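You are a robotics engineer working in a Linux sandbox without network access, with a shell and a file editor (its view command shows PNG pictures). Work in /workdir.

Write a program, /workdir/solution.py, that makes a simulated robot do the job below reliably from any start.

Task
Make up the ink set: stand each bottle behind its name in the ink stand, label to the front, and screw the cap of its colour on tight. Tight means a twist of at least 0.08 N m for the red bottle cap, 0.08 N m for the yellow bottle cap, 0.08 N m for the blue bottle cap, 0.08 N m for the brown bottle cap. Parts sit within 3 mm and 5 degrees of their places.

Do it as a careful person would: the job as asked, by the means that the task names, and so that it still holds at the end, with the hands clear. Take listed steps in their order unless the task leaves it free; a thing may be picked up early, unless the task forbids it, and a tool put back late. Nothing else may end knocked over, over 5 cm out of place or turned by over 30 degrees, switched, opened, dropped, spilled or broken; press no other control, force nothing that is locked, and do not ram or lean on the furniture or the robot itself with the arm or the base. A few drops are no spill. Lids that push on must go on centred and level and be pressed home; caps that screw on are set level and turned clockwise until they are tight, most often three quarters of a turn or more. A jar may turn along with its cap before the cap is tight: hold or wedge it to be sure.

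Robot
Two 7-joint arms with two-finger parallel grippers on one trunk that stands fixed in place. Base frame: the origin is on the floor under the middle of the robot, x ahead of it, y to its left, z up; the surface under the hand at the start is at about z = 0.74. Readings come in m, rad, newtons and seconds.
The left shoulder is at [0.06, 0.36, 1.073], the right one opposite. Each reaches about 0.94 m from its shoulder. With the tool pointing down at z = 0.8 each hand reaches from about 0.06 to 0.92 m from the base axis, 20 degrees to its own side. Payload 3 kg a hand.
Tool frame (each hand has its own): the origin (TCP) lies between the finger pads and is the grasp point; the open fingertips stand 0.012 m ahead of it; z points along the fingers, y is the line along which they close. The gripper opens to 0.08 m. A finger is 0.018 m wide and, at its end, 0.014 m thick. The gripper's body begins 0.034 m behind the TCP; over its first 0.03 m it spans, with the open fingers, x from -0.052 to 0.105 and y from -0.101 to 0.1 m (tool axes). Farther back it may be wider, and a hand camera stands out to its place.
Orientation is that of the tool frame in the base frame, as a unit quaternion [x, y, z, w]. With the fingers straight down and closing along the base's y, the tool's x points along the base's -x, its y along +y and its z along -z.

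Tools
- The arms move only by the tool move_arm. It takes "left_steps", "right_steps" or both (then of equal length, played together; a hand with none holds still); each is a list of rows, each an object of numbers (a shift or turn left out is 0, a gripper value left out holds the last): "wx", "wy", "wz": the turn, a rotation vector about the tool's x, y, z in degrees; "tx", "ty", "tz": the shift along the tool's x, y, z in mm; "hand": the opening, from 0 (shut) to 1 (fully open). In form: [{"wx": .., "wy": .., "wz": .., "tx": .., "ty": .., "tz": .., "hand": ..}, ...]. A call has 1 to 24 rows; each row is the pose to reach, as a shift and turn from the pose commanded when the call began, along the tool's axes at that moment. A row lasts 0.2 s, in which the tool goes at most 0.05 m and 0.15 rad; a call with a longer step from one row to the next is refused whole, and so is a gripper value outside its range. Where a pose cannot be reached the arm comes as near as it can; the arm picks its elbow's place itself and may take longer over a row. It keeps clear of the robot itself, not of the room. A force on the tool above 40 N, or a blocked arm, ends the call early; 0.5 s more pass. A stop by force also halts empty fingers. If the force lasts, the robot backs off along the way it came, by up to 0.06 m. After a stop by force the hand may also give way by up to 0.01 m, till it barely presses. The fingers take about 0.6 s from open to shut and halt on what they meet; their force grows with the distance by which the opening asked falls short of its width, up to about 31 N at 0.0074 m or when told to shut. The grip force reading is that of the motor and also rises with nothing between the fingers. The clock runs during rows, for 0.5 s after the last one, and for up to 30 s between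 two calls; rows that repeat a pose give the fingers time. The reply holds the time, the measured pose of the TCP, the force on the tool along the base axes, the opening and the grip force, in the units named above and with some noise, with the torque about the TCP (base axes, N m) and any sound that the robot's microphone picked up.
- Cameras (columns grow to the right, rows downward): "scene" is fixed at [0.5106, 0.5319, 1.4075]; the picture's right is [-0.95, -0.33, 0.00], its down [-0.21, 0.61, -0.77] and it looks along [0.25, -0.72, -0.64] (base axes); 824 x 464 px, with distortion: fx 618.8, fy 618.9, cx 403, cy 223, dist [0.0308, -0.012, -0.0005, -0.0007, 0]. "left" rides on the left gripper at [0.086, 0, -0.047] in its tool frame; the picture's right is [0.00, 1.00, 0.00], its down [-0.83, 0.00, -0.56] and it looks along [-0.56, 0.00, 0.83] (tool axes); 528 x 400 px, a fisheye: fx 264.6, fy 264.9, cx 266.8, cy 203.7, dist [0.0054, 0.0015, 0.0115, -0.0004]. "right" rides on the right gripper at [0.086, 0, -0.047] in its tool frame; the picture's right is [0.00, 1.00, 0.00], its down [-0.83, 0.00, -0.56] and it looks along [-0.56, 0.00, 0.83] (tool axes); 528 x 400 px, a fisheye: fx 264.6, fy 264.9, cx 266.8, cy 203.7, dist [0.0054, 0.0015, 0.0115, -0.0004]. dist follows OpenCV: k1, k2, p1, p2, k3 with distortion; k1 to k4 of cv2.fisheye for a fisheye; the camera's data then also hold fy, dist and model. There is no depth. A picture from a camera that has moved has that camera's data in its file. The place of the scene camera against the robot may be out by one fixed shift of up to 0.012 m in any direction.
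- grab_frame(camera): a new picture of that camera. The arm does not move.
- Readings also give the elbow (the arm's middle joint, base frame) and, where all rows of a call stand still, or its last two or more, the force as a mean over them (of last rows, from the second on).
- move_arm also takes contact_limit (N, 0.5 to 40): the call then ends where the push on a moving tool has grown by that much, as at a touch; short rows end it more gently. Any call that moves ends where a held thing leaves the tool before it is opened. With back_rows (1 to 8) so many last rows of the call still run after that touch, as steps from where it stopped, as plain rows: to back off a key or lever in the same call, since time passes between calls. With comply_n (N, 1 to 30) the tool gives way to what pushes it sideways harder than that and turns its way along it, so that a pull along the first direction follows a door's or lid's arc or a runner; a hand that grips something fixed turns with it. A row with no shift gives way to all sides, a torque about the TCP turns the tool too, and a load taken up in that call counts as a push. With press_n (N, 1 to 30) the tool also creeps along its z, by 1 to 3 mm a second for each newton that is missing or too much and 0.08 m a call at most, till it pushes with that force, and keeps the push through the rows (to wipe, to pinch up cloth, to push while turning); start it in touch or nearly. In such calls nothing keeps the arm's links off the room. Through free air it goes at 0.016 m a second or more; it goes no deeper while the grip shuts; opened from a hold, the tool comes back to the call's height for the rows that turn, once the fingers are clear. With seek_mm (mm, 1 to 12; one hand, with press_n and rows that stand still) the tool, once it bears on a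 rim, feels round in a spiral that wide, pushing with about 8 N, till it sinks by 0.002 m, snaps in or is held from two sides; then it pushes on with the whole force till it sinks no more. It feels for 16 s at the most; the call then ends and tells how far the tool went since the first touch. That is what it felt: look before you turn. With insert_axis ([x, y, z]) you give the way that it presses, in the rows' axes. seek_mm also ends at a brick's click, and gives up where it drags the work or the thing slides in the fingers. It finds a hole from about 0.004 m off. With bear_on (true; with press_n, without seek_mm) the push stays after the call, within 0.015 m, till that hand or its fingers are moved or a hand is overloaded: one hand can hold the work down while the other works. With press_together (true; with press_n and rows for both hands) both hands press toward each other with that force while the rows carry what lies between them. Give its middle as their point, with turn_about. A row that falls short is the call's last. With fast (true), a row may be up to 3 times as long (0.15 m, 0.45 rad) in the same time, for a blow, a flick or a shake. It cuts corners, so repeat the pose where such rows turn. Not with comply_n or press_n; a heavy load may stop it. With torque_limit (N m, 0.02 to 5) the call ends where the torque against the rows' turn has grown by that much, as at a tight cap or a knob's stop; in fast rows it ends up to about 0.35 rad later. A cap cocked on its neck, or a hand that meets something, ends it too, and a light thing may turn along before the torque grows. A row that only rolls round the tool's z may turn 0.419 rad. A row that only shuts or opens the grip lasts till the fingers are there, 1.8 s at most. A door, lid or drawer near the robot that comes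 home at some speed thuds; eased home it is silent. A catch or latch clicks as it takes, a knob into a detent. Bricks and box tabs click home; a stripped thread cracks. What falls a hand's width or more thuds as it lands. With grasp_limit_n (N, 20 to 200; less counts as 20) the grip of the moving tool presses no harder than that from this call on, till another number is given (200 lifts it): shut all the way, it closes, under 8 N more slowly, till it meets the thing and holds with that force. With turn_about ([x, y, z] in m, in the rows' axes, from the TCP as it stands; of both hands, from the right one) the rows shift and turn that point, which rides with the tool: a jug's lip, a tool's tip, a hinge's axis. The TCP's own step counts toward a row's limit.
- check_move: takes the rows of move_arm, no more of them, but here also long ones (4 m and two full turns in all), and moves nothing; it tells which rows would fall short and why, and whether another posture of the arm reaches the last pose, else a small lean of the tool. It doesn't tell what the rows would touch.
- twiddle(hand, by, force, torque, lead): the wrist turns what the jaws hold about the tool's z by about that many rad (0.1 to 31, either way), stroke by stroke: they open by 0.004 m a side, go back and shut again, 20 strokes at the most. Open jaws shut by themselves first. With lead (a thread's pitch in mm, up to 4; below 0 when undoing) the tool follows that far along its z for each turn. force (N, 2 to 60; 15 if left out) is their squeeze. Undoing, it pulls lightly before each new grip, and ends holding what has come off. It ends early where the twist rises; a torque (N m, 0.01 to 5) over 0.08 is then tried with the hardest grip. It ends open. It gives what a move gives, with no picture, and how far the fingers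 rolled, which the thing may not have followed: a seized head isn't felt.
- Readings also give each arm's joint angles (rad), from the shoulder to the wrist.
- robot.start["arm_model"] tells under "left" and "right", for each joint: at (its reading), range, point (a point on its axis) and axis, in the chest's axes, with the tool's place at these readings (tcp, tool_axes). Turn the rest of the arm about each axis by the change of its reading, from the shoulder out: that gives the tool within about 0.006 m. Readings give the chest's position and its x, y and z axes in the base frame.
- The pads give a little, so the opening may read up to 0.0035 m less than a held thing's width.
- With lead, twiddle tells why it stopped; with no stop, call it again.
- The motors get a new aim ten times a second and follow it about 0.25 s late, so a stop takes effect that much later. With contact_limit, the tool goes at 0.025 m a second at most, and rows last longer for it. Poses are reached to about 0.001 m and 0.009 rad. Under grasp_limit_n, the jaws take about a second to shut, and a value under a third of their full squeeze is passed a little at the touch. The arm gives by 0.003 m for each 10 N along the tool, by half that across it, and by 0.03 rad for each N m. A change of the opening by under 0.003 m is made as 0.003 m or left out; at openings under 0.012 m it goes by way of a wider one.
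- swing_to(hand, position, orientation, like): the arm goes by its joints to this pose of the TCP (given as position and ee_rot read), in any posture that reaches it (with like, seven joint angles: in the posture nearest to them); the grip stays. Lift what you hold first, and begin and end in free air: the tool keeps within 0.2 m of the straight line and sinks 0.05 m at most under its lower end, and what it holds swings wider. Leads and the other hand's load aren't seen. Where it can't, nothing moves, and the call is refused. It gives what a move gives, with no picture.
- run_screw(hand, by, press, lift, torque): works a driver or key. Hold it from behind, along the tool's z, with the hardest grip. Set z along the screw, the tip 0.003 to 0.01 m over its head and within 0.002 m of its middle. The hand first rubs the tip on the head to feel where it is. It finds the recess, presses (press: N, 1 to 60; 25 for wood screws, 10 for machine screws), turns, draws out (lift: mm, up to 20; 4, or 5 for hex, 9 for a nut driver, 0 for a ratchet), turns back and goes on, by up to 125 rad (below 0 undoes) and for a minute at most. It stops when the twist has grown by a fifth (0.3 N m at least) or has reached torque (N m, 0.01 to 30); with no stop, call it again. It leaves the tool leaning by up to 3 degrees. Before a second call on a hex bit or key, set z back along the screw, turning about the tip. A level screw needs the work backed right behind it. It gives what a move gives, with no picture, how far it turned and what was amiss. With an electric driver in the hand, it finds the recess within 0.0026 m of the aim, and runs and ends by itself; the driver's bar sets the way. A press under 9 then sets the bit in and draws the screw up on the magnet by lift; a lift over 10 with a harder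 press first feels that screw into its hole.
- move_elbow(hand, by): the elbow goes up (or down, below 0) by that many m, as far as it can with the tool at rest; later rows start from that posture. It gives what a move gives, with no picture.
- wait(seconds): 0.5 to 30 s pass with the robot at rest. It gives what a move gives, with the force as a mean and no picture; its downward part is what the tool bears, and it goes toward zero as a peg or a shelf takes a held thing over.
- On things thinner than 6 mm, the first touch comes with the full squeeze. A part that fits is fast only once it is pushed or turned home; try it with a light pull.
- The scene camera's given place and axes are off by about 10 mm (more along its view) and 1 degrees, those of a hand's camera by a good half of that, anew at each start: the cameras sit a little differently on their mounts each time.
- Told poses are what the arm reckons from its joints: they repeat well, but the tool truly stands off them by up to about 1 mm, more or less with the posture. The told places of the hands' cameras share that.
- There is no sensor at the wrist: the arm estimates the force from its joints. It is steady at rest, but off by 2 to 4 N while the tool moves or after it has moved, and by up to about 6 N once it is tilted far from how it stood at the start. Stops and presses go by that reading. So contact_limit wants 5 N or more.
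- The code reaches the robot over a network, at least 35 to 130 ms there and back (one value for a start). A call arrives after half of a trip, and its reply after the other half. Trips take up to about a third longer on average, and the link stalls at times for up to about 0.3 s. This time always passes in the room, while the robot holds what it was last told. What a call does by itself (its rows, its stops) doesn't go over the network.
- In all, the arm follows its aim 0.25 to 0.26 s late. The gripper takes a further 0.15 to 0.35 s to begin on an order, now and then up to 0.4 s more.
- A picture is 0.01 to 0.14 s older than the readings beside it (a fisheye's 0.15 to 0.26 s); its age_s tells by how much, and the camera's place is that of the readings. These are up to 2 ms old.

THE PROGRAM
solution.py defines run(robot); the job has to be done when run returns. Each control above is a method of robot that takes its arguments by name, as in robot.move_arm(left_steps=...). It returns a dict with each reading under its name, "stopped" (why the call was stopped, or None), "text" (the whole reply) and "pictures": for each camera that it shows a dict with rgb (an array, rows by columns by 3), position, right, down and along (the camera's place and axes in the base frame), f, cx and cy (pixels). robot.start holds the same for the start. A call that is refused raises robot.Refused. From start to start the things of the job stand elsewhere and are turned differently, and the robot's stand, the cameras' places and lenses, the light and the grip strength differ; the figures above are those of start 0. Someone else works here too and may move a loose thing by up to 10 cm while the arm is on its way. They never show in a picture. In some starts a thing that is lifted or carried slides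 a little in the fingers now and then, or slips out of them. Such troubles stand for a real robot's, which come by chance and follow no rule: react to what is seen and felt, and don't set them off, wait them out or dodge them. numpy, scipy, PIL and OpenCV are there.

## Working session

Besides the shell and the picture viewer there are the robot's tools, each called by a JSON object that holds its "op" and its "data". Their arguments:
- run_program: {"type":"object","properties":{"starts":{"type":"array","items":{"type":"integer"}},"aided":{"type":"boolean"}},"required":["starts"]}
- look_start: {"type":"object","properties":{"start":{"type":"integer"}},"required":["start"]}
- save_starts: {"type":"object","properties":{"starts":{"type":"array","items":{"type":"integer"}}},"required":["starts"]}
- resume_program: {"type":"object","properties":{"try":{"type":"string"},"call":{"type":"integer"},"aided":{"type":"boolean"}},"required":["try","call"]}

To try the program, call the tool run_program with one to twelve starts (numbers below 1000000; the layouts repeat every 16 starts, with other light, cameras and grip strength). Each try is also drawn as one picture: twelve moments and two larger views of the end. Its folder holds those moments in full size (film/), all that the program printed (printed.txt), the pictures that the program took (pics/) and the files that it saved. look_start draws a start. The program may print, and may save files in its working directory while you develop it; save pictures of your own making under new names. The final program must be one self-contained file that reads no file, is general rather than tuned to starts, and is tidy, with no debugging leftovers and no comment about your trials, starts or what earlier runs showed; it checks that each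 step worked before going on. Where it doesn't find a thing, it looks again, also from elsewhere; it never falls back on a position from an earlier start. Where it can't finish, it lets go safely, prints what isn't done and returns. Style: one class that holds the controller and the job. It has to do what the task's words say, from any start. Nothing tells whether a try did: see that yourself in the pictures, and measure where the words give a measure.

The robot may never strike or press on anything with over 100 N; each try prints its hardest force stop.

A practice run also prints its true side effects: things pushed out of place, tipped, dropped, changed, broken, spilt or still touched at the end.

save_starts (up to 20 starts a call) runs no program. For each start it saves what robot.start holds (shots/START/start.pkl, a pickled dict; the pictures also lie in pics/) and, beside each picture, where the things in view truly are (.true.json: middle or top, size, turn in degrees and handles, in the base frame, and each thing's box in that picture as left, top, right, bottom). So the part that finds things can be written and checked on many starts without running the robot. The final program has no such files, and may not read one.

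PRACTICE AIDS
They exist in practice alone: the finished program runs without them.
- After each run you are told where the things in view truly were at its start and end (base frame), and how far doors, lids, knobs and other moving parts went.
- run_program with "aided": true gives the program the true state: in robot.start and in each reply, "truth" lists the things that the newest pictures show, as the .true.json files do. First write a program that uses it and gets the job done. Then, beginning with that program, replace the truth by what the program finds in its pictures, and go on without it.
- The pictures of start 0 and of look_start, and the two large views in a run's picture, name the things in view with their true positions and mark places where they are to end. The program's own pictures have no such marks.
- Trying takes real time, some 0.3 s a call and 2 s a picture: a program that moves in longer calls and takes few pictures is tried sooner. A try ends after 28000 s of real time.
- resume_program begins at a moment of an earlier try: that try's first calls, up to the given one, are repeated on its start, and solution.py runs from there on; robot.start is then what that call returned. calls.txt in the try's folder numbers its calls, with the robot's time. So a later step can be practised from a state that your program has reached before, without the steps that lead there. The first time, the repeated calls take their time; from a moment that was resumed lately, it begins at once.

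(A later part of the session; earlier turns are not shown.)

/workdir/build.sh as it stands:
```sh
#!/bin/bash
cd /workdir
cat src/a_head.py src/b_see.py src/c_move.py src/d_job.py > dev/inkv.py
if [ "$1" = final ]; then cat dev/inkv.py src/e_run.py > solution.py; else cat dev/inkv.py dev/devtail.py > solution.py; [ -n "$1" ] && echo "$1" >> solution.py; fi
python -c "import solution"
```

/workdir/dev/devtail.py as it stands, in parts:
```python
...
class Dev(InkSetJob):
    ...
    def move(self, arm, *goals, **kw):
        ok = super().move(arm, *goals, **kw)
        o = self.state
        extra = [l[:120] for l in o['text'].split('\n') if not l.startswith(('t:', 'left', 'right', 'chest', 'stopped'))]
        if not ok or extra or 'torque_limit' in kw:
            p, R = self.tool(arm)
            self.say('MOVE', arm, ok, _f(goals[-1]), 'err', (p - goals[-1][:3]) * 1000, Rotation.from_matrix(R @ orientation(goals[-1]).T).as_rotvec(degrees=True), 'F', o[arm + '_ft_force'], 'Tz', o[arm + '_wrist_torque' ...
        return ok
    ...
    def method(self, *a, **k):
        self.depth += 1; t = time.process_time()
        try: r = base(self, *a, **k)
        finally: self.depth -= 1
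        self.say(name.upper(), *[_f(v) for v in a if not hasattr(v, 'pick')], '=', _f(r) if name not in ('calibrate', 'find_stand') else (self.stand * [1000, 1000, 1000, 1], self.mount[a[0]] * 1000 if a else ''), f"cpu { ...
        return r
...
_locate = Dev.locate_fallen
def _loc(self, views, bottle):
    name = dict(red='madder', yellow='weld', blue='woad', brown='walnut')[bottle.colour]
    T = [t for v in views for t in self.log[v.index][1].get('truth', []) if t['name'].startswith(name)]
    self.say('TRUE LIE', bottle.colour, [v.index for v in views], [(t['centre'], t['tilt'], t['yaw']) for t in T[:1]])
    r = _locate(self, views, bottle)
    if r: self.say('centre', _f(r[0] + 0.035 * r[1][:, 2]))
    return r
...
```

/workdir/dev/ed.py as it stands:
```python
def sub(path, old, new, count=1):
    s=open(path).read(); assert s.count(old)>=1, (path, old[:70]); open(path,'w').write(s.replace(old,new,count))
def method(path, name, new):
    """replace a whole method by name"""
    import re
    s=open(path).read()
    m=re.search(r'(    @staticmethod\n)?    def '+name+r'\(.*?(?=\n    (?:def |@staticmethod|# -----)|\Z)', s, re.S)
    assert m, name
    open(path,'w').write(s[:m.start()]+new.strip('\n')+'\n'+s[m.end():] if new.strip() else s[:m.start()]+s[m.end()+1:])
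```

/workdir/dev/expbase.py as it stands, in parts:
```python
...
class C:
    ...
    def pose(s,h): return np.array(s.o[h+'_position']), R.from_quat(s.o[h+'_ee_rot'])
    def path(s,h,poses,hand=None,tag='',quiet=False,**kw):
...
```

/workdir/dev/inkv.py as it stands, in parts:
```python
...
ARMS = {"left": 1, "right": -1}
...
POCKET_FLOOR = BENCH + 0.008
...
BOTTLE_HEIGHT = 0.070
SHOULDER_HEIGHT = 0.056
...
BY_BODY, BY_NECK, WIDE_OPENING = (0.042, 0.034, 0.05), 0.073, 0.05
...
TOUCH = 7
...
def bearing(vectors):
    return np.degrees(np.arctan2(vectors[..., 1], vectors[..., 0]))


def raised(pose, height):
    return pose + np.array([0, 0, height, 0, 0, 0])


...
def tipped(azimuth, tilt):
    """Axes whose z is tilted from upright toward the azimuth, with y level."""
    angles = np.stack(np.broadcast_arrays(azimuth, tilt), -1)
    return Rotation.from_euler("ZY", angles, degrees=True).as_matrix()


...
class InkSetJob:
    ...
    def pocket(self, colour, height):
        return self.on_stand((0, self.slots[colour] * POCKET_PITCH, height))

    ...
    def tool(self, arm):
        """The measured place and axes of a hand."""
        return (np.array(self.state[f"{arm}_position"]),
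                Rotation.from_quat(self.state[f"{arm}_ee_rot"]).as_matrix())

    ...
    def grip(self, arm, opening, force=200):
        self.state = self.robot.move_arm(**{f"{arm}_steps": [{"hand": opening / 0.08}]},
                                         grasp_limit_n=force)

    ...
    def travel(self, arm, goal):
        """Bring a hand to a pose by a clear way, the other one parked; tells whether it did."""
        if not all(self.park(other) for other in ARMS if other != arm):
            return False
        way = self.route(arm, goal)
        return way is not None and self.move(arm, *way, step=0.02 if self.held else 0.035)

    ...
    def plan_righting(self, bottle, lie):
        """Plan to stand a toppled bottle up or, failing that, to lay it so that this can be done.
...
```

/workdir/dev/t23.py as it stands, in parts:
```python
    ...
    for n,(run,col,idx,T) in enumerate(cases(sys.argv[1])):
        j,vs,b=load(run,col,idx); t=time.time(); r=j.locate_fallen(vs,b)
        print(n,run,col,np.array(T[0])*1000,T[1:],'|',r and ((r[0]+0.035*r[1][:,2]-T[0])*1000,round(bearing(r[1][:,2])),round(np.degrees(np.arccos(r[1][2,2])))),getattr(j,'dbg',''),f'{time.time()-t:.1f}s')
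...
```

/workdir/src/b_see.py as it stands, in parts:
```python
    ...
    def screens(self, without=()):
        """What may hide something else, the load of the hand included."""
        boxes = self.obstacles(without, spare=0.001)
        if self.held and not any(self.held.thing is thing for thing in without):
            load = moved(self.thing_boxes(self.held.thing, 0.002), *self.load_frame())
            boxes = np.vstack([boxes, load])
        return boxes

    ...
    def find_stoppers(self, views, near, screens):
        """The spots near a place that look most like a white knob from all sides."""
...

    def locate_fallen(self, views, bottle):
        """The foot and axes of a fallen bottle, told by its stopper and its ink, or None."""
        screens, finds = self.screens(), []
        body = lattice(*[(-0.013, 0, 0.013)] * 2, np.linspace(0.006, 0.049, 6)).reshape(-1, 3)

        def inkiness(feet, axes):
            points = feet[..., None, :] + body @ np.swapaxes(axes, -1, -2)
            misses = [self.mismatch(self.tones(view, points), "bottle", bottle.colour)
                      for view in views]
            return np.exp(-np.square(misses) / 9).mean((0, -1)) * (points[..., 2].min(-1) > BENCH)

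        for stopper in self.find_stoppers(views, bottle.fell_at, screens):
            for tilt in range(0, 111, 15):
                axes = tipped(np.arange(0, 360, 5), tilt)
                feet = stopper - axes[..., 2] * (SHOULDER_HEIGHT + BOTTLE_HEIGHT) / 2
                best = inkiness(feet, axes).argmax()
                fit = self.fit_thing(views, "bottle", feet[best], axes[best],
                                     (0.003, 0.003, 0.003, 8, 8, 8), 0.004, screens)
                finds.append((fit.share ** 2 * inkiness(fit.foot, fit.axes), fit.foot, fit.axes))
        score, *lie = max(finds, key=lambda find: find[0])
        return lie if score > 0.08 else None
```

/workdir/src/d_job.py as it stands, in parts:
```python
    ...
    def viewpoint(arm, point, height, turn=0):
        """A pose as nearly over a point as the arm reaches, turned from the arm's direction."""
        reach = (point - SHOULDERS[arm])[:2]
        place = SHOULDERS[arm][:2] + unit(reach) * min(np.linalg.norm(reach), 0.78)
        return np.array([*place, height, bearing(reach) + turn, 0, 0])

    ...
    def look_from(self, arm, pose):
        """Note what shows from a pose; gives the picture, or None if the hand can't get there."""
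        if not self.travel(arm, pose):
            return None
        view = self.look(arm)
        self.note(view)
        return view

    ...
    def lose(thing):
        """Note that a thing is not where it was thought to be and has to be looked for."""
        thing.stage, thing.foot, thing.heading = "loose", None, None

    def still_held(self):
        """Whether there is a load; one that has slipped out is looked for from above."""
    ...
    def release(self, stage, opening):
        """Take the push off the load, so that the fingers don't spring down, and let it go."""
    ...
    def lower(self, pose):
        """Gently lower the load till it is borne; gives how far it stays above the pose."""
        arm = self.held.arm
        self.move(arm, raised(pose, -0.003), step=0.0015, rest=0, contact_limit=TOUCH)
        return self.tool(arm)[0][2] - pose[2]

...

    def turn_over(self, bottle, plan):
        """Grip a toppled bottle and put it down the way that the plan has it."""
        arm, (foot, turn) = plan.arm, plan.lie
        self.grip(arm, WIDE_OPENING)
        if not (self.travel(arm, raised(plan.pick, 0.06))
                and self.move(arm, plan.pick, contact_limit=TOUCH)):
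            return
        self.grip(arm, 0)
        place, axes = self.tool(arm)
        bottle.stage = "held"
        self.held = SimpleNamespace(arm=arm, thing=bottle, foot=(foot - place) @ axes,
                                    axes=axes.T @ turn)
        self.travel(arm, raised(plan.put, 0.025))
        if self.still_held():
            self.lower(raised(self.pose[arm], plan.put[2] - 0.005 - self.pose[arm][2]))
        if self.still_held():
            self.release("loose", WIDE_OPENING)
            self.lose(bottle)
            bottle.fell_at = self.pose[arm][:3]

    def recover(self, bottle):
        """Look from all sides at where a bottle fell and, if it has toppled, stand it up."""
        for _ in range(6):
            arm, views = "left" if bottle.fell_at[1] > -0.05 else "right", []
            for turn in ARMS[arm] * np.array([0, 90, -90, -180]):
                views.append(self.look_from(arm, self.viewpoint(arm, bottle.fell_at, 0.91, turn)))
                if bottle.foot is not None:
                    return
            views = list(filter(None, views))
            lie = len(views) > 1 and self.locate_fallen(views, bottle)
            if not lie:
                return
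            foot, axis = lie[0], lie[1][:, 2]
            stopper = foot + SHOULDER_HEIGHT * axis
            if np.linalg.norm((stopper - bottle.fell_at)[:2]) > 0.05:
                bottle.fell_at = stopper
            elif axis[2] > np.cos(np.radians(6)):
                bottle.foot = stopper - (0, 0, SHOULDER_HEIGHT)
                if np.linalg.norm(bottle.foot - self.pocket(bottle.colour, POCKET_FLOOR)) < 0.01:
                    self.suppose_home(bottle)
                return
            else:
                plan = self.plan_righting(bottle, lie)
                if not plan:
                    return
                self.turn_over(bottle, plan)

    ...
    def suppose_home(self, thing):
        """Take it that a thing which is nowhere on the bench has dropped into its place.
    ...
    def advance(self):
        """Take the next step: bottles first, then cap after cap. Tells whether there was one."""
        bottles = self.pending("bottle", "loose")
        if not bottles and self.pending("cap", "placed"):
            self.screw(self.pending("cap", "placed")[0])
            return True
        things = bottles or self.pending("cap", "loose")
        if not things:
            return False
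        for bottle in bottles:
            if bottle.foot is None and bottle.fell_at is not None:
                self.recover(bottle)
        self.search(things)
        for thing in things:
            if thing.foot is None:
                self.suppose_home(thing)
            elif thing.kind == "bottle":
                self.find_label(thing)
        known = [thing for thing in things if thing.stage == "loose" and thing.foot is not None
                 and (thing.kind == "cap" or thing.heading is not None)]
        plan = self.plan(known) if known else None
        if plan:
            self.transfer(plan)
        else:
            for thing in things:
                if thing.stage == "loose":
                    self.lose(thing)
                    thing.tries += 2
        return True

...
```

```bash
cd /workdir && sed -n 205,246p runs/026_start228/trace.txt | cut -c1-230; grep -n "TURN_OVER" runs/026_start228/trace.txt | tail -3; tail -5 runs/026_start228/trace.txt | cut -c1-200
```

```text
 565.1  LOWER [781.3 105.1 816.8  30.   15.    0. ] = 0.0003 
 568.5  RELEASE placed 0.0370 = None 
 568.5   stand view115 [ 0.3  0.5 -0.3  0.1]
 568.5   measure view115 blue bottle fit([781.2 105.  747.6] h-0.1 tilt[0. 0.] n44 1.00)
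 568.5  CHECK_BOTTLE view115 blue bottle = None 
 568.5  PLAN (red bottle,yellow bottle) = plan(yellow bottle left spot [780.9 156.7 816.5 -60.5   0.    0. ] -> [681.7 152.1 808.5 -60.5   0.    0. ]) cpu 0.5
 576.7   measure view117 yellow bottle None
 576.7   measure_best view117 yellow bottle None
 576.7  PICK = False 
 580.8   LOOK_FROM left [657.4 189.  910.  -16.    0.    0. ] = view119 
 584.7   LOOK_FROM left [657.4 189.  910.   74.    0.    0. ] = view120 
 591.5   LOOK_FROM left [ 657.4  189.   910.  -106.     0.     0. ] = view121 
 595.4   LOOK_FROM left [ 657.4  189.   910.  -196.     0.     0. ] = view122 
 595.4   TRUE LIE yellow [119, 120, 121, 122] [([0.664, 0.175, 0.758], 90, -127.0)]
 595.4   LOCATE_FALLEN (view119,view120,view121,view122) yellow bottle = ([690.3 151.8 754.1],az 140 tilt 86) cpu 5.7
 595.4   centre [663.6 174.2 756.7]
 595.4   PLAN_RIGHTING yellow bottle ([690.3 151.8 754.1],az 140 tilt 86) = turn(left [658.2 178.7 757.3 -40.   15.    0. ] -> [674.7 152.1 758.    0.   20.    0. ]) cpu 0.7
 611.9    MOVE left False [658.2 178.7 757.3 -40.   15.    0. ] err [-0.3  0.4 21. ] [0.1 0.1 0.1] F [0.2, -1.3, 0.6] Tz 0.11 op 0.0499 stopped in row 2 (left hand): the force on the tool changed by as much 
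 611.9   TURN_OVER yellow bottle = None 
 614.9   LOOK_FROM left [657.4 189.  910.  -16.    0.    0. ] = view123 
 618.8   LOOK_FROM left [657.4 189.  910.   74.    0.    0. ] = view124 
 625.6   LOOK_FROM left [ 657.4  189.   910.  -106.     0.     0. ] = view125 
 629.5   LOOK_FROM left [ 657.4  189.   910.  -196.     0.     0. ] = view126 
 629.5   TRUE LIE yellow [123, 124, 125, 126] [([0.664, 0.175, 0.758], 90, -127.0)]
 629.5   LOCATE_FALLEN (view123,view124,view125,view126) yellow bottle = ([690.8 152.3 754.5],az 141 tilt 86) cpu 6.1
 629.5   centre [663.8 174.4 757.1]
 629.5   PLAN_RIGHTING yellow bottle ([690.8 152.3 754.5],az 141 tilt 86) = turn(left [658.4 178.8 757.6 -39.3  15.    0. ] -> [674.7 152.1 758.    0.   20.    0. ]) cpu 0.7
 646.2    MOVE left False [658.4 178.8 757.6 -39.3  15.    0. ] err [ 0.  -0.  21.7] [ 0.  -0.1  0.2] F [1.1, 0.0, -0.4] Tz 0.11 op 0.0499 stopped in row 2 (left hand): the force on the tool changed by as much 
 646.2   TURN_OVER yellow bottle = None 
 649.1   LOOK_FROM left [657.4 189.  910.  -16.    0.    0. ] = view127 
 653.0   LOOK_FROM left [657.4 189.  910.   74.    0.    0. ] = view128 
 659.9   LOOK_FROM left [ 657.4  189.   910.  -106.     0.     0. ] = view129 
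 663.7   LOOK_FROM left [ 657.4  189.   910.  -196.     0.     0. ] = view130 
 663.7   TRUE LIE yellow [127, 128, 129, 130] [([0.664, 0.175, 0.758], 90, -127.0)]
 663.7   LOCATE_FALLEN (view127,view128,view129,view130) yellow bottle = ([689.4 150.8 754.7],az 139 tilt 86) cpu 6.4
 663.7   centre [663.2 173.8 757. ]
 663.7   PLAN_RIGHTING yellow bottle ([689.4 150.8 754.7],az 139 tilt 86) = turn(left [658.  178.5 757.4 -41.4  15.    0. ] -> [674.7 152.1 758.    0.   20.    0. ]) cpu 0.7
 680.7    MOVE left False [658.  178.5 757.4 -41.4  15.    0. ] err [ 0.2 -0.8 22.7] [-0.1 -0.1  0.2] F [-1.0, 0.4, 0.2] Tz 0.07 op 0.0499 stopped in row 2 (left hand): the force on the tool changed by as much 
 680.7   TURN_OVER yellow bottle = None 
 683.6   LOOK_FROM left [657.4 189.  910.  -16.    0.    0. ] = view131 
 687.6   LOOK_FROM left [657.4 189.  910.   74.    0.    0. ] = view132 
 694.4   LOOK_FROM left [ 657.4  189.   910.  -106.     0.     0. ] = view133 
698:2381.6   TURN_OVER red bottle = None 
708:2427.4   TURN_OVER red bottle = None 
718:2471.9   TURN_OVER red bottle = None 
2560.2  PLAN (red bottle) = plan(red bottle left spot [782.2 209.2 816.5 -60.5   0.    0. ] -> [701.5 132.  808.5 -60.5   0.    0. ]) cpu 0.3
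2572.5   measure view423 red bottle None
2572.5   measure_best view423 red bottle None
2572.5  PICK = False 
Not done: the red bottle is not in its pocket; the yellow bottle is not in its pocket; the red cap is not screwed on tight; the yellow cap is not screwed on tight; the blue cap is not screwed on tight
```

```bash
cd /workdir && cp -r src src_v26 && python - <<'E'
import sys; sys.path.insert(0,'dev')
from ed import *
sub('src/b_see.py','def locate_fallen(self, views, bottle):','def locate_fallen(self, views, bottle, near):')
sub('src/b_see.py','self.find_stoppers(views, bottle.fell_at, screens)','self.find_stoppers(views, near, screens)')
sub('src/b_see.py','for tilt in range(0, 111, 15):','for tilt in range(0, 91, 15):')
method('src/d_job.py','turn_over','''
    def turn_over(self, bottle, plan):
        """Put a toppled bottle down as the plan has it; tells whether the hand got to it."""
        arm, (foot, turn) = plan.arm, plan.lie
        self.grip(arm, WIDE_OPENING)
        if not (self.travel(arm, raised(plan.pick, 0.06))
                and self.move(arm, plan.pick, contact_limit=TOUCH)):
            return False
        self.grip(arm, 0)
        place, axes = self.tool(arm)
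        bottle.stage = "held"
        self.held = SimpleNamespace(arm=arm, thing=bottle, foot=(foot - place) @ axes,
                                    axes=axes.T @ turn)
        self.travel(arm, raised(plan.put, 0.025))
        if self.still_held():
            self.lower(raised(self.pose[arm], plan.put[2] - 0.005 - self.pose[arm][2]))
        if self.still_held():
            self.release("loose", WIDE_OPENING)
            self.lose(bottle)
            bottle.fell_at = self.pose[arm][:3]
        return True

    def look_round(self, bottle, spot):
        """Look at a spot from all sides; gives the lie of a bottle that has fallen there, or None."""
        arm, views = "left" if spot[1] > -0.05 else "right", []
        for turn in ARMS[arm] * np.array([0, 90, -90, -180]):
            views.append(self.look_from(arm, self.viewpoint(arm, spot, 0.91, turn)))
            if bottle.foot is not None:
                return None
        views = list(filter(None, views))
        return self.locate_fallen(views, bottle, spot) if len(views) > 1 else None
''')
method('src/d_job.py','recover','''
    def recover(self, bottle):
        """Look for a bottle at and around where it fell and, if it has toppled, stand it up."""
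        spots = list(bottle.fell_at + [(-0.05, -0.1, 0), (-0.05, 0.1, 0), (0, 0, 0)])
        for _ in range(8):
            if bottle.foot is not None or not spots:
                return
            spot = spots.pop()
            lie = self.look_round(bottle, spot)
            if not lie:
                continue
            foot, axis = lie[0], lie[1][:, 2]
            stopper = foot + SHOULDER_HEIGHT * axis
            if np.linalg.norm((stopper - spot)[:2]) > 0.05:
                spots.append(stopper)
            elif axis[2] > np.cos(np.radians(6)):
                bottle.foot = stopper - (0, 0, SHOULDER_HEIGHT)
                if np.linalg.norm(bottle.foot - self.pocket(bottle.colour, POCKET_FLOOR)) < 0.01:
                    self.suppose_home(bottle)
            else:
                plan = self.plan_righting(bottle, lie)
                if not (plan and self.turn_over(bottle, plan)):
                    return
                spots.append(bottle.fell_at)
''')
sub('src/d_job.py','"""Look at a spot from all sides; gives the lie of a bottle that has fallen there, or None."""','"""Look at a spot from all sides; gives the lie of a bottle that fell there, or None."""')
sub('src/d_job.py','''            if bottle.foot is None and bottle.fell_at is not None:
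                self.recover(bottle)''','''            if bottle.fell_at is not None:
                self.recover(bottle)''')
sub('dev/devtail.py','def _loc(self, views, bottle):','def _loc(self, views, bottle, near):')
sub('dev/devtail.py','r = _locate(self, views, bottle)','r = _locate(self, views, bottle, near)')
sub('dev/t23.py','j.locate_fallen(vs,b)','j.locate_fallen(vs,b,b.fell_at)')
E
./build.sh && python dev/t23.py '02[3-6]_*' 2>&1 | grep -E "\((9|10)[0-9]," | cut -c1-170
```

```text
4 023_start214 brown [ 578. -146.  763.] (90, -36.0) | (array([ 2.46, -0.46,  4.76]), -130, 94)  4.0s
9 023_start215 yellow [761.  61. 758.] (90, -32.0) | (array([-0.85,  1.61, -0.19]), 57, 85)  4.6s
10 023_start216 yellow [678. 103. 758.] (90, -115.0) | None  4.5s
13 023_start216 brown [686. -25. 758.] (90, 55.0) | (array([1.51, 0.61, 3.4 ]), -166, 94)  4.4s
14 023_start216 brown [697. -22. 760.] (101, 17.0) | (array([-0.26,  0.37, -0.88]), -163, 96)  4.5s
29 024_start216 yellow [672.  96. 758.] (90, -90.0) | (array([ 1.48, -0.85,  4.17]), -180, 96)  5.0s
32 024_start216 brown [ 588. -141.  758.] (90, 87.0) | (array([ 0.11,  0.21, -1.43]), -94, 85)  5.1s
33 024_start216 brown [ 602. -140.  758.] (90, 1.0) | (array([-0.  , -0.46, -1.26]), 179, 85)  5.3s
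35 025_start213 yellow [703. -18. 758.] (90, -50.0) | (array([ 1.12, -1.97,  3.97]), -48, 95)  4.8s
36 025_start213 yellow [701.  11. 758.] (90, -150.0) | (array([ 0.16,  0.41, -0.16]), -150, 86)  4.7s
47 025_start216 yellow [678.  96. 758.] (90, -86.0) | (array([1.25, 0.41, 3.54]), -175, 94)  4.5s
51 026_start217 yellow [756.  26. 791.] (90, -78.0) | (array([ 0.8 , -1.35, -4.4 ]), 15, 78)  4.7s
52 026_start217 yellow [650.  20. 763.] (90, 89.0) | (array([ 0.42, -1.41, -1.34]), 176, 84)  4.7s
55 026_start219 yellow [678. 122. 758.] (90, -90.0) | (array([ 2.11, -1.78,  4.98]), 176, 95)  4.4s
56 026_start219 brown [702. 177. 760.] (103, -98.0) | None  4.5s
57 026_start219 blue [713.  84. 758.] (90, 92.0) | (array([0.48, 0.69, 3.07]), -127, 94)  4.4s
59 026_start219 blue [722.  72. 758.] (90, 75.0) | (array([0.27, 0.98, 6.  ]), -110, 97)  4.3s
60 026_start219 brown [710. 166. 762.] (90, -104.0) | (array([ 0.76, -1.03,  2.99]), 164, 94)  4.2s
61 026_start219 brown [709. 165. 758.] (90, -103.0) | (array([0.35, 0.17, 2.02]), 166, 91)  4.3s
62 026_start219 blue [722.  72. 758.] (90, 75.0) | None  4.4s
64 026_start221 blue [627. 108. 758.] (90, -161.0) | (array([-1.83, -2.39,  2.33]), -157, 86)  4.3s
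66 026_start221 blue [627. 108. 758.] (90, -161.0) | (array([-0.22, -0.54, -1.67]), -161, 85)  4.4s
68 026_start224 red [809. 121. 758.] (90, 87.0) | None  4.5s
69 026_start224 brown [779. 216. 763.] (90, 11.0) | (array([-5.32, -2.72,  8.62]), 94, 101)  4.2s
70 026_start228 yellow [674. 180. 758.] (90, -107.0) | None  4.7s
71 026_start228 red [714. 203. 758.] (90, 139.0) | (array([1.12, 0.33, 4.34]), 177, 97)  4.5s
72 026_start228 yellow [664. 175. 758.] (90, -127.0) | (array([-0.41, -0.76, -1.27]), 140, 86)  4.6s
73 026_start228 red [715. 204. 758.] (90, -180.0) | (array([ 1.43,  0.16, -1.34]), 179, 86)  4.6s
74 026_start228 yellow [661. 174. 758.] (90, -127.0) | (array([-0.9 ,  0.37, -1.66]), 140, 85)  4.5s
75 026_start228 red [715. 203. 758.] (90, -180.0) | (array([ 0.97,  1.85, -1.  ]), 180, 87)  4.4s
76 026_start228 yellow [660. 173. 758.] (90, -128.0) | None  4.3s
77 026_start228 red [715. 204. 758.] (90, -180.0) | (array([ 0.88,  0.65, -0.73]), 179, 87)  4.4s
```

```bash
cd /workdir && python - <<'E'
import sys; sys.path.insert(0,'dev')
from ed import *
sub('src/b_see.py','for tilt in range(0, 91, 15):','for tilt in range(0, 111, 15):')
sub('src/b_see.py','''        screens, finds = self.screens(), []
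''','''        screens, finds, neck = self.screens(), [], (SHOULDER_HEIGHT + BOTTLE_HEIGHT) / 2
''')
sub('src/b_see.py','feet = stopper - axes[..., 2] * (SHOULDER_HEIGHT + BOTTLE_HEIGHT) / 2','feet = stopper - neck * axes[..., 2]')
sub('src/b_see.py','''        score, *lie = max(finds, key=lambda find: find[0])
        return lie if score > 0.08 else None''','''        score, foot, axes = max(finds, key=lambda find: find[0])
        # The foot is the heavy end, so it lies no higher than the stopper.
        resting = tipped(bearing(axes[:, 2]), min(np.degrees(np.arccos(axes[2, 2])), 90))
        return (foot + neck * (axes - resting)[:, 2], resting) if score > 0.08 else None''')
E
./build.sh && python dev/t23.py '02[3-6]_*' 2>&1 | grep -E "\((9|10)[0-9]," | cut -c1-170
```

```text
4 023_start214 brown [ 578. -146.  763.] (90, -36.0) | (array([ 2.52, -0.4 ,  2.58]), -130, 90)  4.0s
9 023_start215 yellow [761.  61. 758.] (90, -32.0) | (array([-0.85,  1.61, -0.19]), 57, 85)  4.3s
10 023_start216 yellow [678. 103. 758.] (90, -115.0) | None  4.3s
13 023_start216 brown [686. -25. 758.] (90, 55.0) | (array([1.58, 0.63, 1.39]), -166, 90)  4.5s
14 023_start216 brown [697. -22. 760.] (101, 17.0) | (array([-0.11,  0.41, -3.84]), -163, 90)  4.5s
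29 024_start216 yellow [672.  96. 758.] (90, -90.0) | (array([ 1.62, -0.85,  1.36]), -180, 90)  4.6s
32 024_start216 brown [ 588. -141.  758.] (90, 87.0) | (array([ 0.11,  0.21, -1.43]), -94, 85)  4.3s
33 024_start216 brown [ 602. -140.  758.] (90, 1.0) | (array([-0.  , -0.46, -1.26]), 179, 85)  4.5s
35 025_start213 yellow [703. -18. 758.] (90, -50.0) | (array([1.32, 0.06, 1.3 ]), -52, 90)  4.4s
36 025_start213 yellow [701.  11. 758.] (90, -150.0) | (array([ 0.16,  0.41, -0.16]), -150, 86)  4.4s
47 025_start216 yellow [678.  96. 758.] (90, -86.0) | (array([1.33, 0.42, 1.43]), -175, 90)  4.3s
51 026_start217 yellow [756.  26. 791.] (90, -78.0) | (array([ 0.8 , -1.35, -4.4 ]), 15, 78)  4.3s
52 026_start217 yellow [650.  20. 763.] (90, 89.0) | (array([ 0.42, -1.41, -1.34]), 176, 84)  4.3s
55 026_start219 yellow [678. 122. 758.] (90, -90.0) | (array([ 2.23, -1.79,  2.33]), 176, 90)  4.3s
56 026_start219 brown [702. 177. 760.] (103, -98.0) | None  4.5s
57 026_start219 blue [713.  84. 758.] (90, 92.0) | (array([0.59, 1.48, 1.94]), -126, 90)  4.4s
59 026_start219 blue [722.  72. 758.] (90, 75.0) | (array([-0.58,  1.68,  3.14]), -108, 90)  4.3s
60 026_start219 brown [710. 166. 762.] (90, -104.0) | (array([ 1.52, -0.53,  1.8 ]), 165, 90)  4.3s
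61 026_start219 brown [709. 165. 758.] (90, -103.0) | (array([0.36, 0.17, 1.6 ]), 166, 90)  4.4s
62 026_start219 blue [722.  72. 758.] (90, 75.0) | (array([-0.89,  1.46,  2.18]), -108, 90)  4.4s
64 026_start221 blue [627. 108. 758.] (90, -161.0) | (array([-1.83, -2.39,  2.33]), -157, 86)  4.4s
66 026_start221 blue [627. 108. 758.] (90, -161.0) | (array([-0.22, -0.54, -1.67]), -161, 85)  4.5s
68 026_start224 red [809. 121. 758.] (90, 87.0) | None  4.3s
69 026_start224 brown [779. 216. 763.] (90, 11.0) | (array([-5.29, -3.2 ,  3.45]), 94, 90)  4.2s
70 026_start228 yellow [674. 180. 758.] (90, -107.0) | (array([4.44, 4.01, 3.23]), 167, 90)  4.5s
71 026_start228 red [714. 203. 758.] (90, 139.0) | (array([2.09, 2.72, 1.91]), -178, 90)  4.4s
72 026_start228 yellow [664. 175. 758.] (90, -127.0) | (array([-0.41, -0.76, -1.27]), 140, 86)  4.3s
73 026_start228 red [715. 204. 758.] (90, -180.0) | (array([ 1.43,  0.16, -1.34]), 179, 86)  4.2s
74 026_start228 yellow [661. 174. 758.] (90, -127.0) | (array([-0.9 ,  0.37, -1.66]), 140, 85)  4.2s
75 026_start228 red [715. 203. 758.] (90, -180.0) | (array([1.68, 1.57, 1.3 ]), 179, 90)  4.3s
76 026_start228 yellow [660. 173. 758.] (90, -128.0) | (array([2.27, 3.3 , 1.98]), 146, 90)  4.3s
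77 026_start228 red [715. 204. 758.] (90, -180.0) | (array([1.66, 0.4 , 1.35]), 178, 90)  4.3s
```

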